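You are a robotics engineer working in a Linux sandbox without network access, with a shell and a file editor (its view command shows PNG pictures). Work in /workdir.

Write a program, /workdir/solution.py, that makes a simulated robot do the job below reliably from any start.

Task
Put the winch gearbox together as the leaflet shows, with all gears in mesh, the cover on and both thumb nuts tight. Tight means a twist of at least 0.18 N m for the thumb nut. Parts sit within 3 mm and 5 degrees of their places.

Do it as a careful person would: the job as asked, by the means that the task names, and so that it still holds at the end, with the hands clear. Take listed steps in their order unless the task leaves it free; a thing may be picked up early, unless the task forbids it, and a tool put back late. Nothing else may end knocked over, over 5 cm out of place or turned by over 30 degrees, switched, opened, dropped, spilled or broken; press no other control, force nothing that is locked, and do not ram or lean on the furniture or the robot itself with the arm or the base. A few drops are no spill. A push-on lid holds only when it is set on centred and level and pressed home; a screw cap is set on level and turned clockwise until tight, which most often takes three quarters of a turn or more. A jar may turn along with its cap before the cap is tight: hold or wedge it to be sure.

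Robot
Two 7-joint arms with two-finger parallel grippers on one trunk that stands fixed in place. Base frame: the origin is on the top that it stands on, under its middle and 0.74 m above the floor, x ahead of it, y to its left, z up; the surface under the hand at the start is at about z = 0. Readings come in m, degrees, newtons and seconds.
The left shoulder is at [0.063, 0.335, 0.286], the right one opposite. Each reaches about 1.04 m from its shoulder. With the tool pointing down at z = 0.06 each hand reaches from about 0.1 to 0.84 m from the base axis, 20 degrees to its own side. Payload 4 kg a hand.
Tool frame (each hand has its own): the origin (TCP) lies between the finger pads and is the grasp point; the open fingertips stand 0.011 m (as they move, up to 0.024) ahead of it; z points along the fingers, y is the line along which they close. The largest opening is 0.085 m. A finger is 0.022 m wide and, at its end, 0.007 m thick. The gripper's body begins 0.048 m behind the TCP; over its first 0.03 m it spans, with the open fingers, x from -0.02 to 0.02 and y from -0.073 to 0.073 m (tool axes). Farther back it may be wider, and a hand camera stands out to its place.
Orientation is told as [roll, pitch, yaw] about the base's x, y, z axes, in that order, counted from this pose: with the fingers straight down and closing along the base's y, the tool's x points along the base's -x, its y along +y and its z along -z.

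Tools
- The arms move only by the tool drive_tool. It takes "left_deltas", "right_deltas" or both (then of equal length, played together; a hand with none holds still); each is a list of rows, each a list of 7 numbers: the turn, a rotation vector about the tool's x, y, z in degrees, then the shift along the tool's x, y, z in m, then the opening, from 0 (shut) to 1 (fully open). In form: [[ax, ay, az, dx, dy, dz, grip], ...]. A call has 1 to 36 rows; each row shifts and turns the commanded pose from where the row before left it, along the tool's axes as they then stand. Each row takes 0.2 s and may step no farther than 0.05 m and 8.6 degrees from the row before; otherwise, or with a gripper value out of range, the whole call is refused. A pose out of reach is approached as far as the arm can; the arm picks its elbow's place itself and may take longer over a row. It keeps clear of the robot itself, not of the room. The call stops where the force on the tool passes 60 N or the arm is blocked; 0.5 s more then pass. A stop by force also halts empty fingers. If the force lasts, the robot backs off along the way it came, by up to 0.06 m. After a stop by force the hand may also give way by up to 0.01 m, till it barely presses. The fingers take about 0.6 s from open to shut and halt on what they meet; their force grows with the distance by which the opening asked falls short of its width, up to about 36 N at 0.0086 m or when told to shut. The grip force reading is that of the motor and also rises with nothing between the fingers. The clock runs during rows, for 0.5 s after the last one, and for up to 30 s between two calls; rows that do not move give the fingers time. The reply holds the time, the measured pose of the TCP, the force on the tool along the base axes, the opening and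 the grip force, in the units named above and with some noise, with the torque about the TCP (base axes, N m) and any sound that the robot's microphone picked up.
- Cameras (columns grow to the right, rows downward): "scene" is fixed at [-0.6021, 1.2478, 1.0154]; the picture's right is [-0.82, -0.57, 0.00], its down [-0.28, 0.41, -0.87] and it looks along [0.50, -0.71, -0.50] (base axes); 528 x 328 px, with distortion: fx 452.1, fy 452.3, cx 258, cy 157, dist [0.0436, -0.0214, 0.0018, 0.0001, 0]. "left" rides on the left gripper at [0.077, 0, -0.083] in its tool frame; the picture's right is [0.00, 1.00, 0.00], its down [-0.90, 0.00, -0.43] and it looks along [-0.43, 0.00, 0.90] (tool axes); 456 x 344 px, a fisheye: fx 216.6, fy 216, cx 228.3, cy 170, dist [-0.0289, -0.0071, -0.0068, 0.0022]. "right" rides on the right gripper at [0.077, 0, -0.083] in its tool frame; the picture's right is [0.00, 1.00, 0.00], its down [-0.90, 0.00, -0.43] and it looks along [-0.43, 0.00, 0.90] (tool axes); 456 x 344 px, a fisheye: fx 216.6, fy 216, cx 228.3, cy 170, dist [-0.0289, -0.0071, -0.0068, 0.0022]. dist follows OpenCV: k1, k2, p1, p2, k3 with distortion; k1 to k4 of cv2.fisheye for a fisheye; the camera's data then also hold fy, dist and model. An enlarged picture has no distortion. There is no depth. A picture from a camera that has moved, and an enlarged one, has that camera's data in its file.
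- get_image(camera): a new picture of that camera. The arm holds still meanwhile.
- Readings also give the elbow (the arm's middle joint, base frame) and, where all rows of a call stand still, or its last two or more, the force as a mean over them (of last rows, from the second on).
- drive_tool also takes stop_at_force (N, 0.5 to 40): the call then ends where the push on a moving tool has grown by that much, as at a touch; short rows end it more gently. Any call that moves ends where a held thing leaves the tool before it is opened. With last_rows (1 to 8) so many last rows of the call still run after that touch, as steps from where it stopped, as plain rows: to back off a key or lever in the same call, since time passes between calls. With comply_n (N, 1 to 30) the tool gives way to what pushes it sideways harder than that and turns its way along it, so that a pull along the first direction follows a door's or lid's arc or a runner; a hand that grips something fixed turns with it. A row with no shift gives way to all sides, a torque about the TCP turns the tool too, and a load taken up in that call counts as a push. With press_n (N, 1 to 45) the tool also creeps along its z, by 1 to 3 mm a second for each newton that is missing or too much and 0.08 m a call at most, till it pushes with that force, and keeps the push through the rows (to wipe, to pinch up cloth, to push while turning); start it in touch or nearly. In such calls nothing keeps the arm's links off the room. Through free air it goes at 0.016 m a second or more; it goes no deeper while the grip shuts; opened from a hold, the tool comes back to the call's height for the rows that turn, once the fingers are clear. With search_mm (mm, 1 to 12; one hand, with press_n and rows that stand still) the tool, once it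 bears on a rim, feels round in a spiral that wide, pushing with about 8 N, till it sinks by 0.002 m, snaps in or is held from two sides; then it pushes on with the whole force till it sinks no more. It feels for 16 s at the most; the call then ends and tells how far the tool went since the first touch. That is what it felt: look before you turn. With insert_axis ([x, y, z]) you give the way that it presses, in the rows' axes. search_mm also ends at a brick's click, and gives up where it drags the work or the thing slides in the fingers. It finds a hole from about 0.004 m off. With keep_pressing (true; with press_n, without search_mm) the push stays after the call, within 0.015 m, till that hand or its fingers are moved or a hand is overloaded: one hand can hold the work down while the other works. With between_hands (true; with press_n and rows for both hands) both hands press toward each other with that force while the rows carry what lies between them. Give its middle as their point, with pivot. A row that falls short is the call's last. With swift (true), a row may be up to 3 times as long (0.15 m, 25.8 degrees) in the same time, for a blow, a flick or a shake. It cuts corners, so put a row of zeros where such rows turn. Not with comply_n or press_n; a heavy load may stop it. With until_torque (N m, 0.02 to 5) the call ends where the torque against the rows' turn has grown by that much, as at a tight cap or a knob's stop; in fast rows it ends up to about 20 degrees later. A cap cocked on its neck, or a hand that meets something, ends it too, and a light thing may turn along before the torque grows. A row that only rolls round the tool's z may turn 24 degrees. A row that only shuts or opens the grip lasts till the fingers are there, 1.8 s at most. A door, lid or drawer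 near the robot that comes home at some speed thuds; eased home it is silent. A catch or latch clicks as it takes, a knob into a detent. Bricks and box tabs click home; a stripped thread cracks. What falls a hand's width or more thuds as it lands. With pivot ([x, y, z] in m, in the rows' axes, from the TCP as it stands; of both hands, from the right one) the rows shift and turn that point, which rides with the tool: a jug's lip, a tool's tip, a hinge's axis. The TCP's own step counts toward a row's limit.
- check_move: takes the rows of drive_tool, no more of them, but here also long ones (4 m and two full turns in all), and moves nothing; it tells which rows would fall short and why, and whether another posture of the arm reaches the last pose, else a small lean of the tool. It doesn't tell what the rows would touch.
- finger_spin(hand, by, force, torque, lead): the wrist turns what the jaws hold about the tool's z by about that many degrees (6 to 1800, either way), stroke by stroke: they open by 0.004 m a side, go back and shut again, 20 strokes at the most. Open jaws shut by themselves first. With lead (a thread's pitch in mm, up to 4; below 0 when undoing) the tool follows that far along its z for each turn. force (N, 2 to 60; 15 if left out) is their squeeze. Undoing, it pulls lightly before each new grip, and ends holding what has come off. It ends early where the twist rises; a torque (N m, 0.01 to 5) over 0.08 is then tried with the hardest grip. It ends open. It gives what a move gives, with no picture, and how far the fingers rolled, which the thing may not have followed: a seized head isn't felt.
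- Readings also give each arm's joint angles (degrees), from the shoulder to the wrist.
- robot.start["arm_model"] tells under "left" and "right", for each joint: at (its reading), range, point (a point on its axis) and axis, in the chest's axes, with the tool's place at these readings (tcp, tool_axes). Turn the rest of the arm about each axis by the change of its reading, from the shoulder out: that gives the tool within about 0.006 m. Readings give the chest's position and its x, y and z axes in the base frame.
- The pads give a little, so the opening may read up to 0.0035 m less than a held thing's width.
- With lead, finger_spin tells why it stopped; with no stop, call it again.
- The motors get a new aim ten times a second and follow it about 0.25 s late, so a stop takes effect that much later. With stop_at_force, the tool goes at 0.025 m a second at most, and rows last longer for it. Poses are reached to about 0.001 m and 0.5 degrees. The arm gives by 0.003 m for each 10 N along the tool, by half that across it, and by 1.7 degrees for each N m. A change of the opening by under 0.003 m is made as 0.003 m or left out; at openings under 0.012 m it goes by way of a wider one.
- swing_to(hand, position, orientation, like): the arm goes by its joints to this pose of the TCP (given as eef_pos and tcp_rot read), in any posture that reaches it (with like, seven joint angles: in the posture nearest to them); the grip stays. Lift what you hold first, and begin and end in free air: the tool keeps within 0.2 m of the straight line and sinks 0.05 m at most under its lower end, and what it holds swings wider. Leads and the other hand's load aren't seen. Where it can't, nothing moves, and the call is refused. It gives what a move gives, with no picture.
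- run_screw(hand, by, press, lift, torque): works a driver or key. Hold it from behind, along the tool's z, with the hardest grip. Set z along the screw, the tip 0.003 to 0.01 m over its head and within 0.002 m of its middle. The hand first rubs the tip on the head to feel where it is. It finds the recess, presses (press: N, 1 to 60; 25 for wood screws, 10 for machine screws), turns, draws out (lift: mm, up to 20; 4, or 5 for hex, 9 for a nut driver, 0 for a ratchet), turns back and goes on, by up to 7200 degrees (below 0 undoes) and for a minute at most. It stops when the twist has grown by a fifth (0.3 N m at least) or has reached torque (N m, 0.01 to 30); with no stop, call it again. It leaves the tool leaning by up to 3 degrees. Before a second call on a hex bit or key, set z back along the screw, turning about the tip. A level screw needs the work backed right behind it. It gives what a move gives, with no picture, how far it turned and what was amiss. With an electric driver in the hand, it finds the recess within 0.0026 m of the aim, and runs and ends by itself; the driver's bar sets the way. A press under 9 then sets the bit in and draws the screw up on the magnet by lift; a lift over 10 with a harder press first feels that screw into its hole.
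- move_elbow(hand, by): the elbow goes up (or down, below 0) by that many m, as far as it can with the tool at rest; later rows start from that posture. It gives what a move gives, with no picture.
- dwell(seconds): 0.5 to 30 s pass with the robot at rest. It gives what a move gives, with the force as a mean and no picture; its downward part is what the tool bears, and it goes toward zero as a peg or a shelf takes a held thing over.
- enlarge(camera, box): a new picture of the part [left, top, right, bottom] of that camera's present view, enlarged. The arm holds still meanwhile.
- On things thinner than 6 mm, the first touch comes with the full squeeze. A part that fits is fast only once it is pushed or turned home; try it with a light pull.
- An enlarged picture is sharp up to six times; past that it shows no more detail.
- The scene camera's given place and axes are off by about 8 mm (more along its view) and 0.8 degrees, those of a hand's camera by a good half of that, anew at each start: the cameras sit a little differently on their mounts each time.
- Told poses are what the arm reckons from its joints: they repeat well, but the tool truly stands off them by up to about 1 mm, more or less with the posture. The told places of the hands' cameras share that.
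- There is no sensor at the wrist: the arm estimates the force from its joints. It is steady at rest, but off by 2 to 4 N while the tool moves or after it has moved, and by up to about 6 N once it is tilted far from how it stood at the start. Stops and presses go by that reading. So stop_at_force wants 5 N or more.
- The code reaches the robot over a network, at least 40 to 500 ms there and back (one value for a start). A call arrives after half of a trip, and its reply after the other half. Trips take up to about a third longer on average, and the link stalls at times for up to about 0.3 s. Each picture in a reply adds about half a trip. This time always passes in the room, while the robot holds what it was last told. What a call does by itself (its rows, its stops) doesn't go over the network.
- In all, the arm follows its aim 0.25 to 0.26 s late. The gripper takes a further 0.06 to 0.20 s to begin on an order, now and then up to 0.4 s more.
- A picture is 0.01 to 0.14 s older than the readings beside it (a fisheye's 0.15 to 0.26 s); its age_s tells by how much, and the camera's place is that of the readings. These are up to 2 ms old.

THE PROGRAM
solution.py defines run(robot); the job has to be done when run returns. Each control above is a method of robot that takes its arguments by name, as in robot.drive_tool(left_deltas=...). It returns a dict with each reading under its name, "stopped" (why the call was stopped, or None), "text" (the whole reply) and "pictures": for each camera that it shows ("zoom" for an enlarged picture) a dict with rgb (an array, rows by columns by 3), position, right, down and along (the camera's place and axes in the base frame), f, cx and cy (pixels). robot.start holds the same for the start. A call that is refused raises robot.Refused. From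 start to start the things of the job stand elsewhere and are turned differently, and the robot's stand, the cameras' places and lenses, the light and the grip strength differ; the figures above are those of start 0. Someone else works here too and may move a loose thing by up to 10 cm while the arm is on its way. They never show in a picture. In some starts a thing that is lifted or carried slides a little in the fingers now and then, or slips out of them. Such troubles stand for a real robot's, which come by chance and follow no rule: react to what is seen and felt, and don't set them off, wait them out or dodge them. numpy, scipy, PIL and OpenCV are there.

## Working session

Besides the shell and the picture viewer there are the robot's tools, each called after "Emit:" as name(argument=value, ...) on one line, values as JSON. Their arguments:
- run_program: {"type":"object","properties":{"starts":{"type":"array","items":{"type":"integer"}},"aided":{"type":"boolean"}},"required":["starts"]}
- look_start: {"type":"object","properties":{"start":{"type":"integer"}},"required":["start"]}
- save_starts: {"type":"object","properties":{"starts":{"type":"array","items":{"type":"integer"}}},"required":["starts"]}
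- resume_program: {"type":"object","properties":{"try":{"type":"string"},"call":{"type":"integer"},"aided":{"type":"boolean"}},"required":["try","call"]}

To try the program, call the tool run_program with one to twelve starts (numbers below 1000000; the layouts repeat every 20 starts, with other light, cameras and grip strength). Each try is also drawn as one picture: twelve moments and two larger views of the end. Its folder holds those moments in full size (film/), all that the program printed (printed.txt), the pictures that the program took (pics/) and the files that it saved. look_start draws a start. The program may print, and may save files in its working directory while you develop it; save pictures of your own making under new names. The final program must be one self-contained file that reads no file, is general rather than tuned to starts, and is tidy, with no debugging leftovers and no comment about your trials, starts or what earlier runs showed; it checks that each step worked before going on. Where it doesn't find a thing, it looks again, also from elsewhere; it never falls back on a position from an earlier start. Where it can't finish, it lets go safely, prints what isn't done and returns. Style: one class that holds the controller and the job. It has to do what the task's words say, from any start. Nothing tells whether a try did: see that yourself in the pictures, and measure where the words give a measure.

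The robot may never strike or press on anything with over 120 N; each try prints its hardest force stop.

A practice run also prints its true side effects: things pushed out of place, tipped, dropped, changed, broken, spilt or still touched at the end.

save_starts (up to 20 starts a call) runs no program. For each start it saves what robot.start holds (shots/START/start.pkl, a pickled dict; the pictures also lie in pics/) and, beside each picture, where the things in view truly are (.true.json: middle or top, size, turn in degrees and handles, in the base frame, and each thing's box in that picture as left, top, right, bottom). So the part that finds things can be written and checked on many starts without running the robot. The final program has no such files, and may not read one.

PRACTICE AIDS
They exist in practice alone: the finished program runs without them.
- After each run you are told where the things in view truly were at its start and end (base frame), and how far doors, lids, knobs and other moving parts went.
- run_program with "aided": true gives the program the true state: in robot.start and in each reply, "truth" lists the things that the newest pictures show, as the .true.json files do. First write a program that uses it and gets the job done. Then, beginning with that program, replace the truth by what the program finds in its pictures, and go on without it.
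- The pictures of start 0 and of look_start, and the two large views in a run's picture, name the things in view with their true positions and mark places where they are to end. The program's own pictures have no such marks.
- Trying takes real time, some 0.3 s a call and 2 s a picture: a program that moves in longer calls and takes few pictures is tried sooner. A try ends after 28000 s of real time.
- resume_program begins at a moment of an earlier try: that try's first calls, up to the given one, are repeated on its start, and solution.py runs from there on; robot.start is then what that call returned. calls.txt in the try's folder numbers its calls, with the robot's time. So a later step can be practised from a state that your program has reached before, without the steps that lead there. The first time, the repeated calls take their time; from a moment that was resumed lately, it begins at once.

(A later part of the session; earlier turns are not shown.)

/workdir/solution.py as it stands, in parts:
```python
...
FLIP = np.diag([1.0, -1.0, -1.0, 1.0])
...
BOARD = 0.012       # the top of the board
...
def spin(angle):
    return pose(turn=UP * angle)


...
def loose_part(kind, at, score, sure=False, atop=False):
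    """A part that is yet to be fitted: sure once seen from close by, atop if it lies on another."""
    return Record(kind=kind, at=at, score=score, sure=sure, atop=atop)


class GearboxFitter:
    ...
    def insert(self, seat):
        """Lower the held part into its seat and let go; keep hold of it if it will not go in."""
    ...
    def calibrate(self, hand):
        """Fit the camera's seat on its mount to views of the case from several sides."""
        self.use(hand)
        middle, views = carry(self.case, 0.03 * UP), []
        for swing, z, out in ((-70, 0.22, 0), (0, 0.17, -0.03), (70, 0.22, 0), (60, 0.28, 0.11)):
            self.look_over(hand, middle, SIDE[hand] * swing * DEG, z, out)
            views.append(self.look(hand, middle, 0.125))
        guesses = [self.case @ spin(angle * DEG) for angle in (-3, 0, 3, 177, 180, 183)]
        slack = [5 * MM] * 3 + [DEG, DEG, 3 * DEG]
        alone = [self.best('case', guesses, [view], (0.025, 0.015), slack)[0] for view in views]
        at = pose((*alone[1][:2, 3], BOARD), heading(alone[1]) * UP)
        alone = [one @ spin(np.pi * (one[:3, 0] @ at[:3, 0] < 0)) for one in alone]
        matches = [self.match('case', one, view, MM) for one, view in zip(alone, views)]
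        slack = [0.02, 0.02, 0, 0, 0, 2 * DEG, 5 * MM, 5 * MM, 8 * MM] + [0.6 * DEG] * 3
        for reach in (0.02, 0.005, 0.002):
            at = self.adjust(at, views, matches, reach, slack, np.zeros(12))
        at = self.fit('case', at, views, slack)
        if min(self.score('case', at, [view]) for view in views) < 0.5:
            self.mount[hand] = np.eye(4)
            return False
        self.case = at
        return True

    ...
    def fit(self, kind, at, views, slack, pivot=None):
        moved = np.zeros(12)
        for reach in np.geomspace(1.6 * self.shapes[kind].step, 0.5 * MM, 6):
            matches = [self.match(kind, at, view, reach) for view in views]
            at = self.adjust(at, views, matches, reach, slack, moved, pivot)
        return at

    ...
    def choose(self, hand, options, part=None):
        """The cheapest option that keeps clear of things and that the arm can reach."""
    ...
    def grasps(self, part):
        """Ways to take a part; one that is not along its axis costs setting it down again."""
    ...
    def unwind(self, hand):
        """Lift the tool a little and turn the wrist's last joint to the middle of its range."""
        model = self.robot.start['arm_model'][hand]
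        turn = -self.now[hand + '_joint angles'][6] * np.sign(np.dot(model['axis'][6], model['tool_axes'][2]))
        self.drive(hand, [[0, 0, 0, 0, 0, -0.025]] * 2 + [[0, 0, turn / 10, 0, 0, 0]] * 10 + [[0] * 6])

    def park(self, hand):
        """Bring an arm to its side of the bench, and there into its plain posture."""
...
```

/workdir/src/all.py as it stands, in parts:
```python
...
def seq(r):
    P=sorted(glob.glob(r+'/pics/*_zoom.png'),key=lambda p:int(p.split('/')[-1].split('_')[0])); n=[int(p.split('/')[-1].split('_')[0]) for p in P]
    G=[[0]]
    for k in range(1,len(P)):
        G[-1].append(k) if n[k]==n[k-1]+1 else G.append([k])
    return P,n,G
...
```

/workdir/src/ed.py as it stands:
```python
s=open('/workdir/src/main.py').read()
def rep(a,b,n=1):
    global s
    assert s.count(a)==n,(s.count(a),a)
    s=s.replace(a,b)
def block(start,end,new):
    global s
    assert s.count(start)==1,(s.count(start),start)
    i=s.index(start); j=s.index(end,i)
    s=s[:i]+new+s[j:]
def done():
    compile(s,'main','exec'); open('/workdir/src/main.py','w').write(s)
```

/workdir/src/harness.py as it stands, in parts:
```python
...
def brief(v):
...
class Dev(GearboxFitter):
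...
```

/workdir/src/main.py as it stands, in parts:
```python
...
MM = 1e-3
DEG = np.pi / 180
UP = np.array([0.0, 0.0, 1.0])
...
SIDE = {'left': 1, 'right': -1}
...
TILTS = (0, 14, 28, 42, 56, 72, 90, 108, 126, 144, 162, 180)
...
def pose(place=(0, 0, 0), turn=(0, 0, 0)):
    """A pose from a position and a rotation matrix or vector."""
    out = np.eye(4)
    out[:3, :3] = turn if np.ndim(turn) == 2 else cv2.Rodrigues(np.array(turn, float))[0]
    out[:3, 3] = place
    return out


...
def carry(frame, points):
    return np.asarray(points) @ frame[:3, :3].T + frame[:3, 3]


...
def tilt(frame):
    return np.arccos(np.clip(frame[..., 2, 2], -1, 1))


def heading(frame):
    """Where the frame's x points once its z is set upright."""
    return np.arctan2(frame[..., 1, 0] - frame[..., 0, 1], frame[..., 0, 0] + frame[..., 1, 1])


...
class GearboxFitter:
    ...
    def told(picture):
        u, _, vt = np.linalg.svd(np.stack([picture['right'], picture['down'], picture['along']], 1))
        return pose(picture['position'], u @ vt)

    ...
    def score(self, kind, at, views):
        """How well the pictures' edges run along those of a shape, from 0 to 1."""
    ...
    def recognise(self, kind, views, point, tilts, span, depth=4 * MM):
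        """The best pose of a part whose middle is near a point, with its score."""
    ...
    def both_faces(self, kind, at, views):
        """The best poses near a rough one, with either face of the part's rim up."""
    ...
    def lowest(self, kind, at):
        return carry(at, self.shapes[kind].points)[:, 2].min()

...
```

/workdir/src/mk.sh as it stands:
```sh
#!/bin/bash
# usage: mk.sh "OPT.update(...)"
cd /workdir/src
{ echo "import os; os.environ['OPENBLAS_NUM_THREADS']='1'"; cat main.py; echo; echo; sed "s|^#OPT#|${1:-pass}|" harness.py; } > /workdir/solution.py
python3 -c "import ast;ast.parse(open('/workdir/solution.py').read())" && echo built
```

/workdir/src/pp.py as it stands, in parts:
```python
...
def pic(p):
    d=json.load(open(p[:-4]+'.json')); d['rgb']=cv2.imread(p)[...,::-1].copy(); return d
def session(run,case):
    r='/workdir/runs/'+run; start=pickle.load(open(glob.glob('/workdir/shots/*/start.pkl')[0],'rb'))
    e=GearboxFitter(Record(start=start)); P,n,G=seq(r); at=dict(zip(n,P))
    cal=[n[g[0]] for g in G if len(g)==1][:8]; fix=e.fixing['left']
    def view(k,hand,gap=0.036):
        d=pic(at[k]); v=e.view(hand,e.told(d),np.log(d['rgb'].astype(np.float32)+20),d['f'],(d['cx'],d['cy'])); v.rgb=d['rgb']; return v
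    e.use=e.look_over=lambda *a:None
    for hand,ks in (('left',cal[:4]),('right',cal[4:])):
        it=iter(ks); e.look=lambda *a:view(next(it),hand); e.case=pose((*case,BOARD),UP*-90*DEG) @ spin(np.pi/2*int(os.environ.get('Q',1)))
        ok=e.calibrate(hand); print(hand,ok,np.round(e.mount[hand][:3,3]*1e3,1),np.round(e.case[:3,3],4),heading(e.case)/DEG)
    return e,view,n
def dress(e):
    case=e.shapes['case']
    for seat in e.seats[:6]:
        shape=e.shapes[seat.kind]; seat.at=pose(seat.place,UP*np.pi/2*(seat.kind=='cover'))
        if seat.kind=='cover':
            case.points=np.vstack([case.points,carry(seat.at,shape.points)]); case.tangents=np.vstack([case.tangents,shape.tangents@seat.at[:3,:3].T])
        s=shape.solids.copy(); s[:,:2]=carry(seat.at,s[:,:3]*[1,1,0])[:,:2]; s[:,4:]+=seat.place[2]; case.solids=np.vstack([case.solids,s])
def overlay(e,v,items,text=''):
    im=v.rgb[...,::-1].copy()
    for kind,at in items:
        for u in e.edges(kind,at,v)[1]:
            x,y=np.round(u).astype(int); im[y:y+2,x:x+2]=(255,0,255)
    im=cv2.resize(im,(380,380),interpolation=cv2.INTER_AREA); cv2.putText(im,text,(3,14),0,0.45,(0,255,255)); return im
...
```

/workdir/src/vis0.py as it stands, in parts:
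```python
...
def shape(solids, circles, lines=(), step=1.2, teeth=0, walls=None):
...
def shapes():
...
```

View /workdir/tmp/o.png

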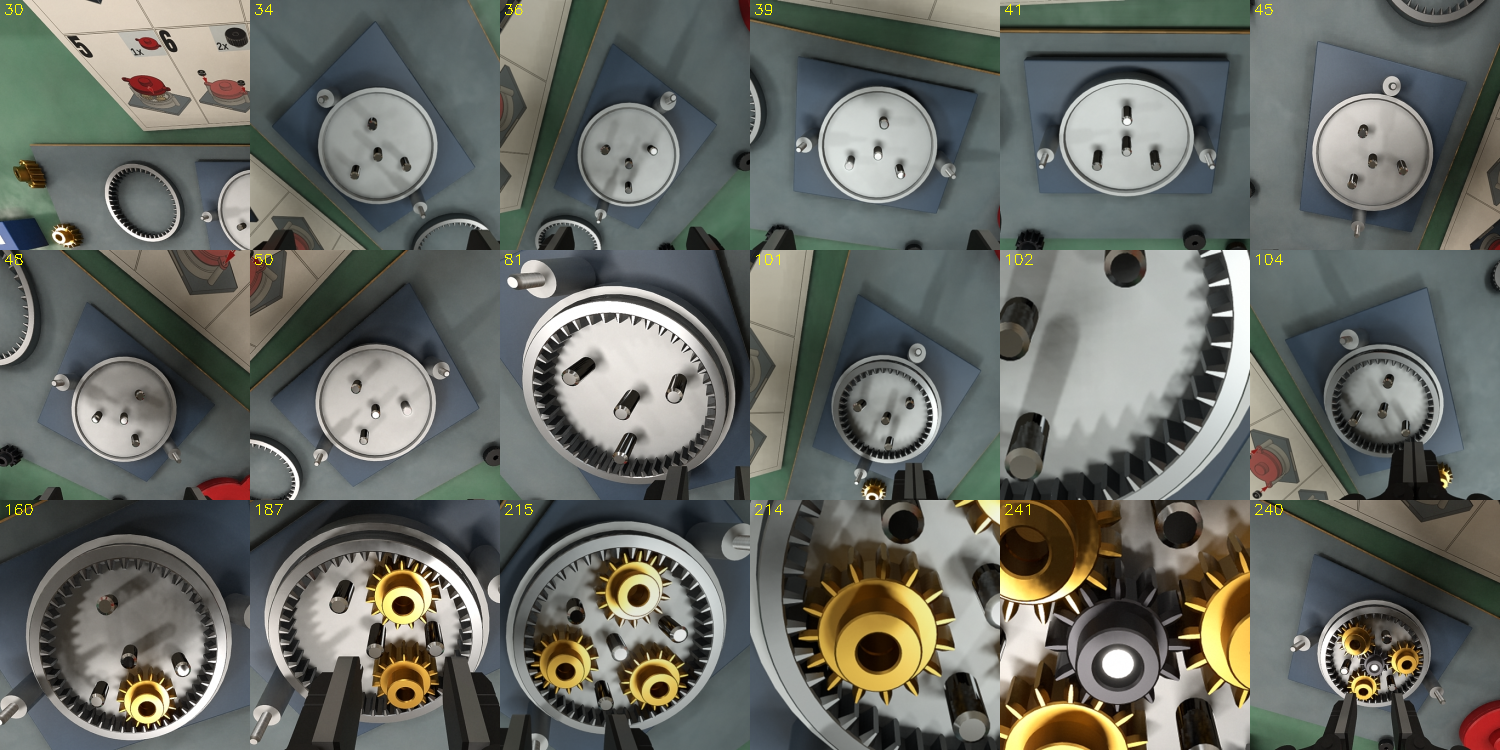

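```bash
cd /workdir/src; python3 - <<'EOF'
import re
s=open('pp.py').read()
s=s.replace("cal=[n[g[0]] for g in G if len(g)==1][:8]","cal=n[16:24]")
open('pp.py','w').write(s)
EOF
cat > p5.py <<'EOF'
from pp import *
os.environ['Q']='1'
e,view,n=session('028_start219',(0.342,-0.15)); dress(e); e.board=pose((0.312,-0.15,0),UP*heading(e.case))
O=[]
pairs=[(356,358,(0.154,-0.298)),(390,392,(0.154,-0.298))]
P,n,G=seq('/workdir/runs/028_start219'); at=dict(zip(n,P))
def aims(k):
    d=pic(at[k]); c=e.told(d); h,w=d['rgb'].shape[:2]; r=c[:3,:3]@[(w/2-d['cx'])/d['f'],(h/2-d['cy'])/d['f'],1]; return c[:3,3]+r*(0.008-c[2,3])/r[2]
S=[n[g[0]] for g in G if len(g)==1 and n[g[0]]>400 and np.linalg.norm(aims(n[g[0]])[:2]-[0.125,-0.347])<0.025]
print(S)
pairs+=[(a,b,(0.125,-0.347)) for a,b in zip(S,S[1:]) if b-a<=4]
for a,b,xy in pairs:
    for hand in SIDE:
        V=[view(a,hand),view(b,hand)]; mid=np.array([*xy,0.0075]); R=[]
        for tilts in (TILTS[:7],TILTS[7:]):
            f=e.recognise('nut',V,mid,tilts,(0.018,0.018)); R+=[f]+e.both_faces('nut',f[0],V)
        p,s=max(R,key=lambda r:r[1]); print(a,b,hand,np.round(carry(p,e.shapes['nut'].middle),4),'tilt %.0f s %.2f low %.1f'%(tilt(p)/DEG,s,e.lowest('nut',p)/MM),[round(e.score('nut',p,[v]),2) for v in V],'grain',[round(v.grain,3) for v in V],flush=True)
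        if hand=='right': O+=[cv2.resize(overlay(e,v,[],'%d'%k),(250,250)) for v,k in zip(V,(a,b))]
while len(O)%6: O.append(O[0]*0)
cv2.imwrite('/workdir/tmp/o.png',np.vstack([np.hstack(O[k:k+6]) for k in range(0,min(len(O),24),6)]))
EOF
python3 p5.py; awk '$1>=365 && $1<=600' ../runs/028_start219/calls.txt | awk '{printf "%s ",substr($4,1,2)}' | fold -w 200
```

```text
left True [-4.2  2.1  5.2] [ 0.3428 -0.1492  0.012 ] -0.0808840398423682
right True [ 1.2 -4.3 11. ] [ 0.3432 -0.1512  0.012 ] 0.17323312545340117
[423, 427, 461, 464, 594, 597, 622, 624, 655, 657, 771, 773, 805, 807, 910, 912, 971, 973, 1005, 1007, 1126, 1128, 1240, 1242, 1364, 1366]
356 358 left [ 0.156  -0.2961  0.0239] tilt 4 s 0.40 low 16.0 [0.62, 0.18] grain [0.051, 0.04]
356 358 right [ 0.1543 -0.299   0.0073] tilt 5 s 0.60 low -0.7 [0.64, 0.56] grain [0.051, 0.04]
390 392 left [ 0.157  -0.297   0.0263] tilt 7 s 0.48 low 18.2 [0.71, 0.22] grain [0.037, 0.037]
390 392 right [ 0.1543 -0.2989  0.0069] tilt 4 s 0.62 low -0.9 [0.75, 0.48] grain [0.037, 0.037]
423 427 left [ 0.1258 -0.348   0.0103] tilt 179 s 0.59 low 2.6 [0.58, 0.61] grain [0.027, 0.03]
423 427 right [ 0.1209 -0.3499 -0.0019] tilt 159 s 0.48 low -13.6 [0.36, 0.58] grain [0.027, 0.03]
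461 464 left [ 0.1257 -0.3467  0.0027] tilt 1 s 0.62 low -4.8 [0.6, 0.64] grain [0.029, 0.033]
461 464 right [ 0.1225 -0.3495 -0.0057] tilt 156 s 0.48 low -17.8 [0.31, 0.63] grain [0.029, 0.033]
594 597 left [ 0.1252 -0.3466  0.0059] tilt 2 s 0.60 low -1.7 [0.61, 0.59] grain [0.029, 0.03]
594 597 right [ 0.1197 -0.3465 -0.0129] tilt 180 s 0.49 low -20.5 [0.4, 0.56] grain [0.029, 0.03]
622 624 left [ 0.127  -0.3453  0.0255] tilt 155 s 0.48 low 13.2 [0.52, 0.45] grain [0.049, 0.048]
622 624 right [ 0.1255 -0.3481  0.0031] tilt 4 s 0.57 low -4.8 [0.51, 0.62] grain [0.049, 0.048]
655 657 left [ 0.1268 -0.3454  0.0264] tilt 156 s 0.46 low 14.2 [0.5, 0.41] grain [0.048, 0.054]
655 657 right [ 0.1252 -0.348   0.0067] tilt 178 s 0.50 low -1.4 [0.45, 0.54] grain [0.048, 0.054]
771 773 left [ 0.1279 -0.345   0.0274] tilt 155 s 0.48 low 15.1 [0.57, 0.39] grain [0.047, 0.05]
771 773 right [ 0.1254 -0.348   0.0026] tilt 1 s 0.59 low -5.0 [0.56, 0.62] grain [0.047, 0.05]
805 807 left [ 0.1271 -0.3456  0.0272] tilt 154 s 0.46 low 14.8 [0.52, 0.41] grain [0.043, 0.055]
805 807 right [ 0.1257 -0.3482  0.0046] tilt 5 s 0.48 low -3.4 [0.33, 0.62] grain [0.043, 0.055]
910 912 left [ 0.1275 -0.3454  0.0239] tilt 157 s 0.46 low 11.9 [0.53, 0.39] grain [0.045, 0.049]
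910 912 right [ 0.1255 -0.3482  0.0023] tilt 4 s 0.56 low -5.6 [0.51, 0.61] grain [0.045, 0.049]
971 973 left [ 0.1271 -0.3455  0.0254] tilt 155 s 0.45 low 13.1 [0.5, 0.4] grain [0.043, 0.049]
971 973 right [ 0.1256 -0.348   0.0034] tilt 5 s 0.52 low -4.5 [0.45, 0.59] grain [0.043, 0.049]
1005 1007 left [ 0.1269 -0.3453  0.0267] tilt 155 s 0.47 low 14.5 [0.49, 0.44] grain [0.049, 0.053]
1005 1007 right [ 0.1254 -0.348   0.0069] tilt 177 s 0.51 low -1.3 [0.47, 0.54] grain [0.049, 0.053]
1126 1128 left [ 0.1271 -0.3457  0.0237] tilt 157 s 0.43 low 11.8 [0.48, 0.38] grain [0.044, 0.051]
1126 1128 right [ 0.1254 -0.3482  0.0029] tilt 4 s 0.53 low -5.0 [0.48, 0.58] grain [0.044, 0.051]
1240 1242 left [ 0.127  -0.3453  0.0248] tilt 153 s 0.46 low 12.3 [0.5, 0.43] grain [0.044, 0.047]
1240 1242 right [ 0.1255 -0.3479  0.0066] tilt 177 s 0.52 low -1.6 [0.48, 0.57] grain [0.044, 0.047]
1364 1366 left [ 0.1281 -0.3451  0.0287] tilt 156 s 0.47 low 16.5 [0.55, 0.38] grain [0.05, 0.051]
1364 1366 right [ 0.1263 -0.3481  0.0031] tilt 2 s 0.52 low -4.6 [0.6, 0.44] grain [0.05, 0.051]
dr dr en en en en en en en en dr dr dr en dr dr en dr sw dr en en en en en en en en en en en en dr dr en en en en en en en en en en en en dr dr dr en dr dr en dr sw dr en dr en dr dr en dr en dr en dr
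 en dr en dr en dr en dr en dr en dr en dr en dr en dr en dr en dr en dr en dr en dr en dr en dr en dr sw dr en dr en dr en dr en dr dr en dr en dr dr en dr en dr en dr en dr en dr en dr en dr en dr d
r en dr en dr sw dr en dr en dr dr en en en en en en en en en en en en dr dr en en en en en en en en en en en en dr dr dr en dr dr en ch ch ch ch ch ch ch ch ch ch ch ch ch ch ch ch ch ch ch ch dr sw 
dr en dr en dr dr en en en en en en en en en en en en dr dr en en en en en en en en en en en en dr dr en dr 
```

View /workdir/tmp/o.png

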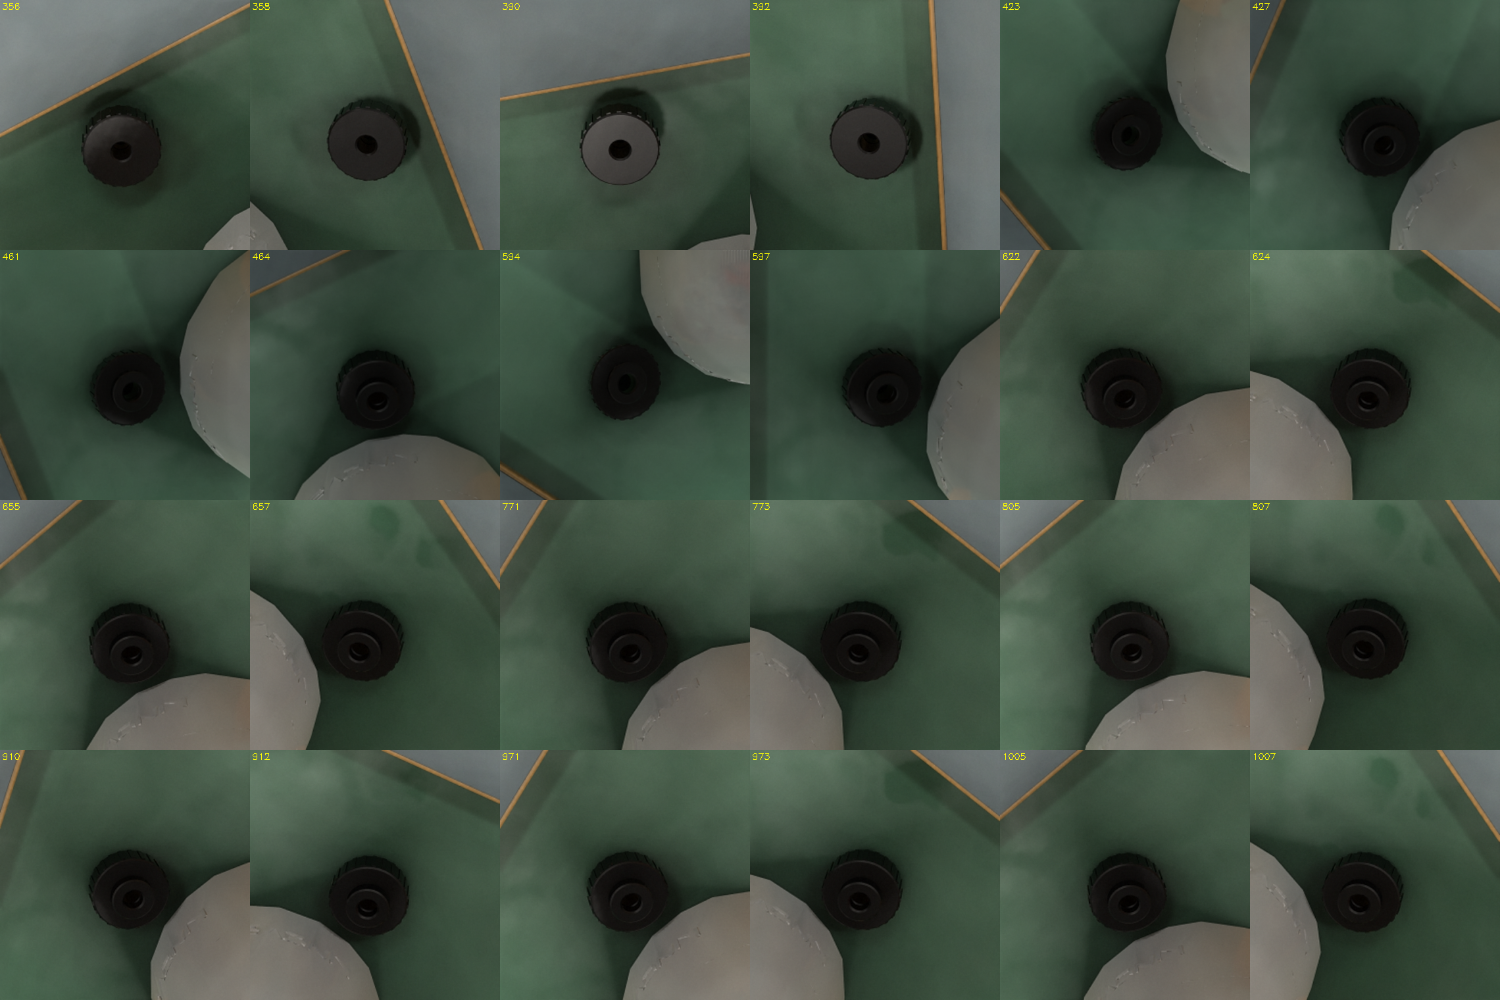

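```bash
cd /workdir/src; python3 all.py ../runs/028_start219 725 775 128 ../tmp/a.png; python3 all.py ../runs/028_start219 925 975 128 ../tmp/b.png; python3 -c "
import cv2,numpy as np
cv2.imwrite('../tmp/o.png',np.vstack([cv2.imread('../tmp/%s.png'%n) for n in 'ab']))"
cat > /tmp/e4.py <<'EOF'
import sys; sys.path.insert(0,'/workdir/src')
from ed import *
rep("""        at = self.fit('case', at, views, slack)
        if min(""","""        at = self.fit('case', at, views, slack)
        # Only the three planet pins tell the case from one that is turned half round.
        at = max(at, at @ spin(np.pi), key=lambda one: self.score('case', one, views))
        at = self.fit('case', at, views, slack)
        if min(""")
done()
EOF
python3 /tmp/e4.py
./mk.sh "OPT.update(limit=900)"; cat >> ../solution.py <<'EOF'


def _work(self):
    for hand in SIDE:
        self.unwind(hand); self.park(hand)
    self.case = pose((0.342, -0.15, BOARD)); self.board = pose((0.312, -0.15, 0))
    for xy, up in (((0.125, -0.347), False), ((0.125, -0.347), True), ((0.135, -0.335), False), ((0.11, -0.29), False), ((0.11, -0.39), False)):
        at = pose((*xy, 0)) if up else pose((*xy, 0.015)) @ FLIP
        part = loose_part('nut', at, 1.0)
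        for hand in SIDE:
            t = time.time(); opt = self.choose(hand, self.grasps(part), part)
            print(xy, up, hand, opt and (round(opt.cost, 1), brief(opt.tool), round(tilt(FLIP @ np.linalg.inv(opt.tool) @ at) / DEG)), round(time.time() - t))
Dev.work = _work
EOF
```

```text
built
```

Emit:
run_program(starts=[219], aided=true)

```text
start 219: the program ran to its end; ended at 37 s after 88 calls; force stops 0; side effects: none; picture: runs/029_start219/film.png
truly, at the start (base frame, m): ring gear middle [0.357, 0.05, 0.02], turned -76.0 degrees; sun gear middle [0.178, -0.029, 0.026], turned 163.0 degrees; planet gear middle [0.403, 0.23, 0.022], turned 104.0 degrees; planet gear middle [0.304, 0.206, 0.026], turned 84.0 degrees; planet gear middle [0.184, 0.167, 0.026], turned -47.0 degrees; gear cover middle [0.29, -0.404, 0.029], turned 5.0 degrees; thumb nut middle [0.154, -0.298, 0.008], turned 81.0 degrees; thumb nut middle [0.186, -0.237, 0.02], turned -40.0 degrees; winch leaflet middle [0.573, -0.173, 0.133], turned -87.0 degrees; winch gear case middle [0.342, -0.15, 0.051], turned -90.0 degrees; winch board middle [0.312, -0.15, 0.006], turned -90.0 degrees; ignition coil box middle [0.302, 0.325, 0.028], turned -84.0 degrees; brake cylinder middle [0.202, 0.32, 0.023], turned -102.0 degrees
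truly, at the end (base frame, m): ring gear middle [0.357, 0.05, 0.02], turned -76.0 degrees; sun gear middle [0.178, -0.029, 0.026], turned 163.0 degrees; planet gear middle [0.403, 0.23, 0.022], turned 104.0 degrees; planet gear middle [0.304, 0.206, 0.026], turned 84.0 degrees; planet gear middle [0.184, 0.167, 0.026], turned -47.0 degrees; gear cover middle [0.29, -0.404, 0.029], turned 5.0 degrees; thumb nut middle [0.154, -0.298, 0.008], turned 81.0 degrees; thumb nut middle [0.186, -0.237, 0.02], turned -40.0 degrees; red tape gun middle [0.315, -0.625, 0.029], turned 0.0 degrees; ignition coil box middle [0.302, 0.325, 0.028], turned -84.0 degrees; brake cylinder middle [0.202, 0.32, 0.023], turned -102.0 degrees
(0.125, -0.347) False left None 55
(0.125, -0.347) False right (np.float64(16.3), '[0.1326 -0.3483 0.0271 az-10.0 t40.0]', 140) 6
(0.125, -0.347) True left None 52
(0.125, -0.347) True right (np.float64(7.3), '[0.1326 -0.3483 0.0311 az-10.0 t40.0]', 40) 2
(0.135, -0.335) False left (np.float64(15.7), '[0.1448 -0.3293 0.0254 az-150.0 t50.0]', 130) 21
(0.135, -0.335) False right (np.float64(16.3), '[0.1427 -0.3350 0.0271 az0.0 t40.0]', 140) 9
(0.11, -0.29) False left (np.float64(15.7), '[0.1139 -0.2794 0.0254 az-110.0 t50.0]', 130) 2
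(0.11, -0.29) False right (np.float64(16.3), '[0.1159 -0.2851 0.0271 az40.0 t40.0]', 140) 7
(0.11, -0.39) False left None 49
(0.11, -0.39) False right (np.float64(16.3), '[0.1113 -0.3976 0.0271 az-80.0 t40.0]', 140) 2
```

View /workdir/tmp/o.png

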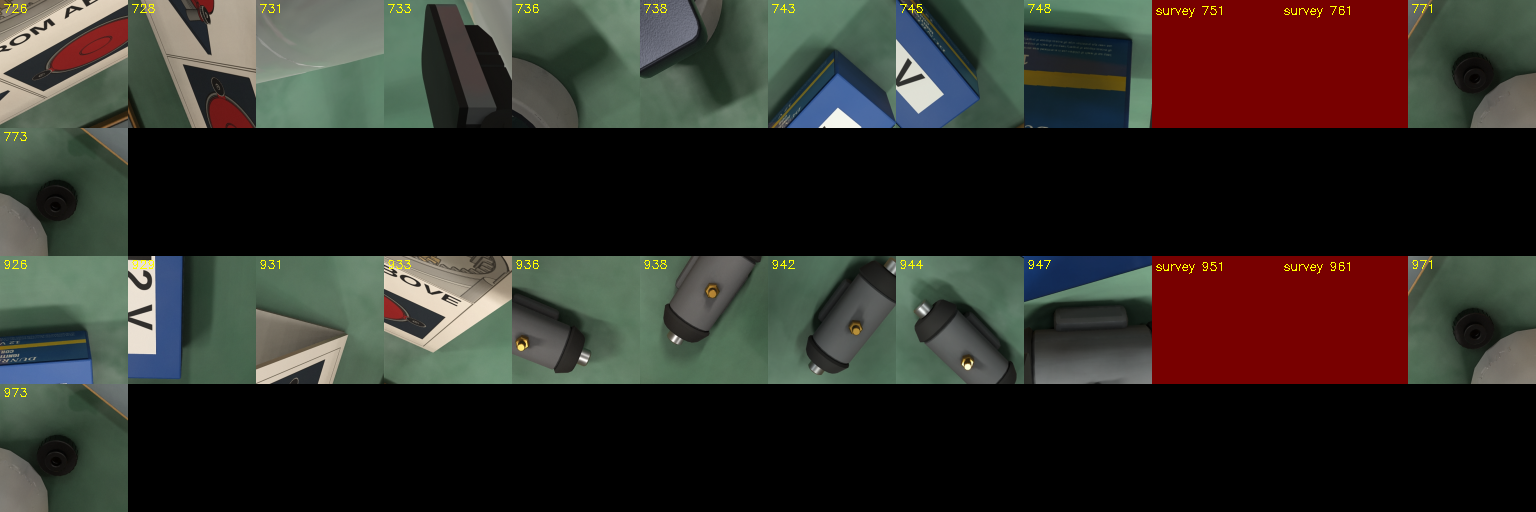

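```bash
cd /workdir && ls src runs | head -100 && wc -l src/main.py solution.py && diff src/main.py src/main_v7.py
```

```text
runs:
002_start1
003_start1
004_start1
005_start1
006_start1
007_start1
008_start1
009_start1
010_start1
011_start1
012_start1
013_start20
013_start36
013_start38
014_start1
015_start20
015_start21
015_start22
015_start23
015_start24
015_start25
015_start26
015_start27
015_start28
015_start29
015_start30
015_start31
016_start32
016_start33
016_start34
016_start35
016_start36
016_start37
016_start39
017_start20
017_start21
017_start22
017_start29
018_start21
018_start29
019_start40
019_start42
019_start43
019_start46
019_start48
019_start50
019_start51
019_start55
019_start56
019_start57
019_start58
019_start59
020_start51
020_start58
020_start59
021_start59
021_start61
021_start64
021_start65
021_start66
021_start67
021_start68
021_start69
021_start72
021_start73
021_start74
021_start78
022_start66
023_start66
024_start81
024_start83
024_start85
024_start86
024_start87
024_start90
024_start91
024_start93
024_start95
024_start96
024_start97
024_start98
025_start100
025_start102
025_start104
025_start108
025_start109
025_start110
025_start112
025_start114
025_start116
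025_start118
025_start119
025_start138
026_start116
026_start138
027_start200
027_start201
027_start202
027_start203
  1349 src/main.py
  1568 solution.py
  2917 total
612,614d611
<         # Only the three planet pins tell the case from one that is turned half round.
<         at = max(at, at @ spin(np.pi), key=lambda one: self.score('case', one, views))
<         at = self.fit('case', at, views, slack)
```

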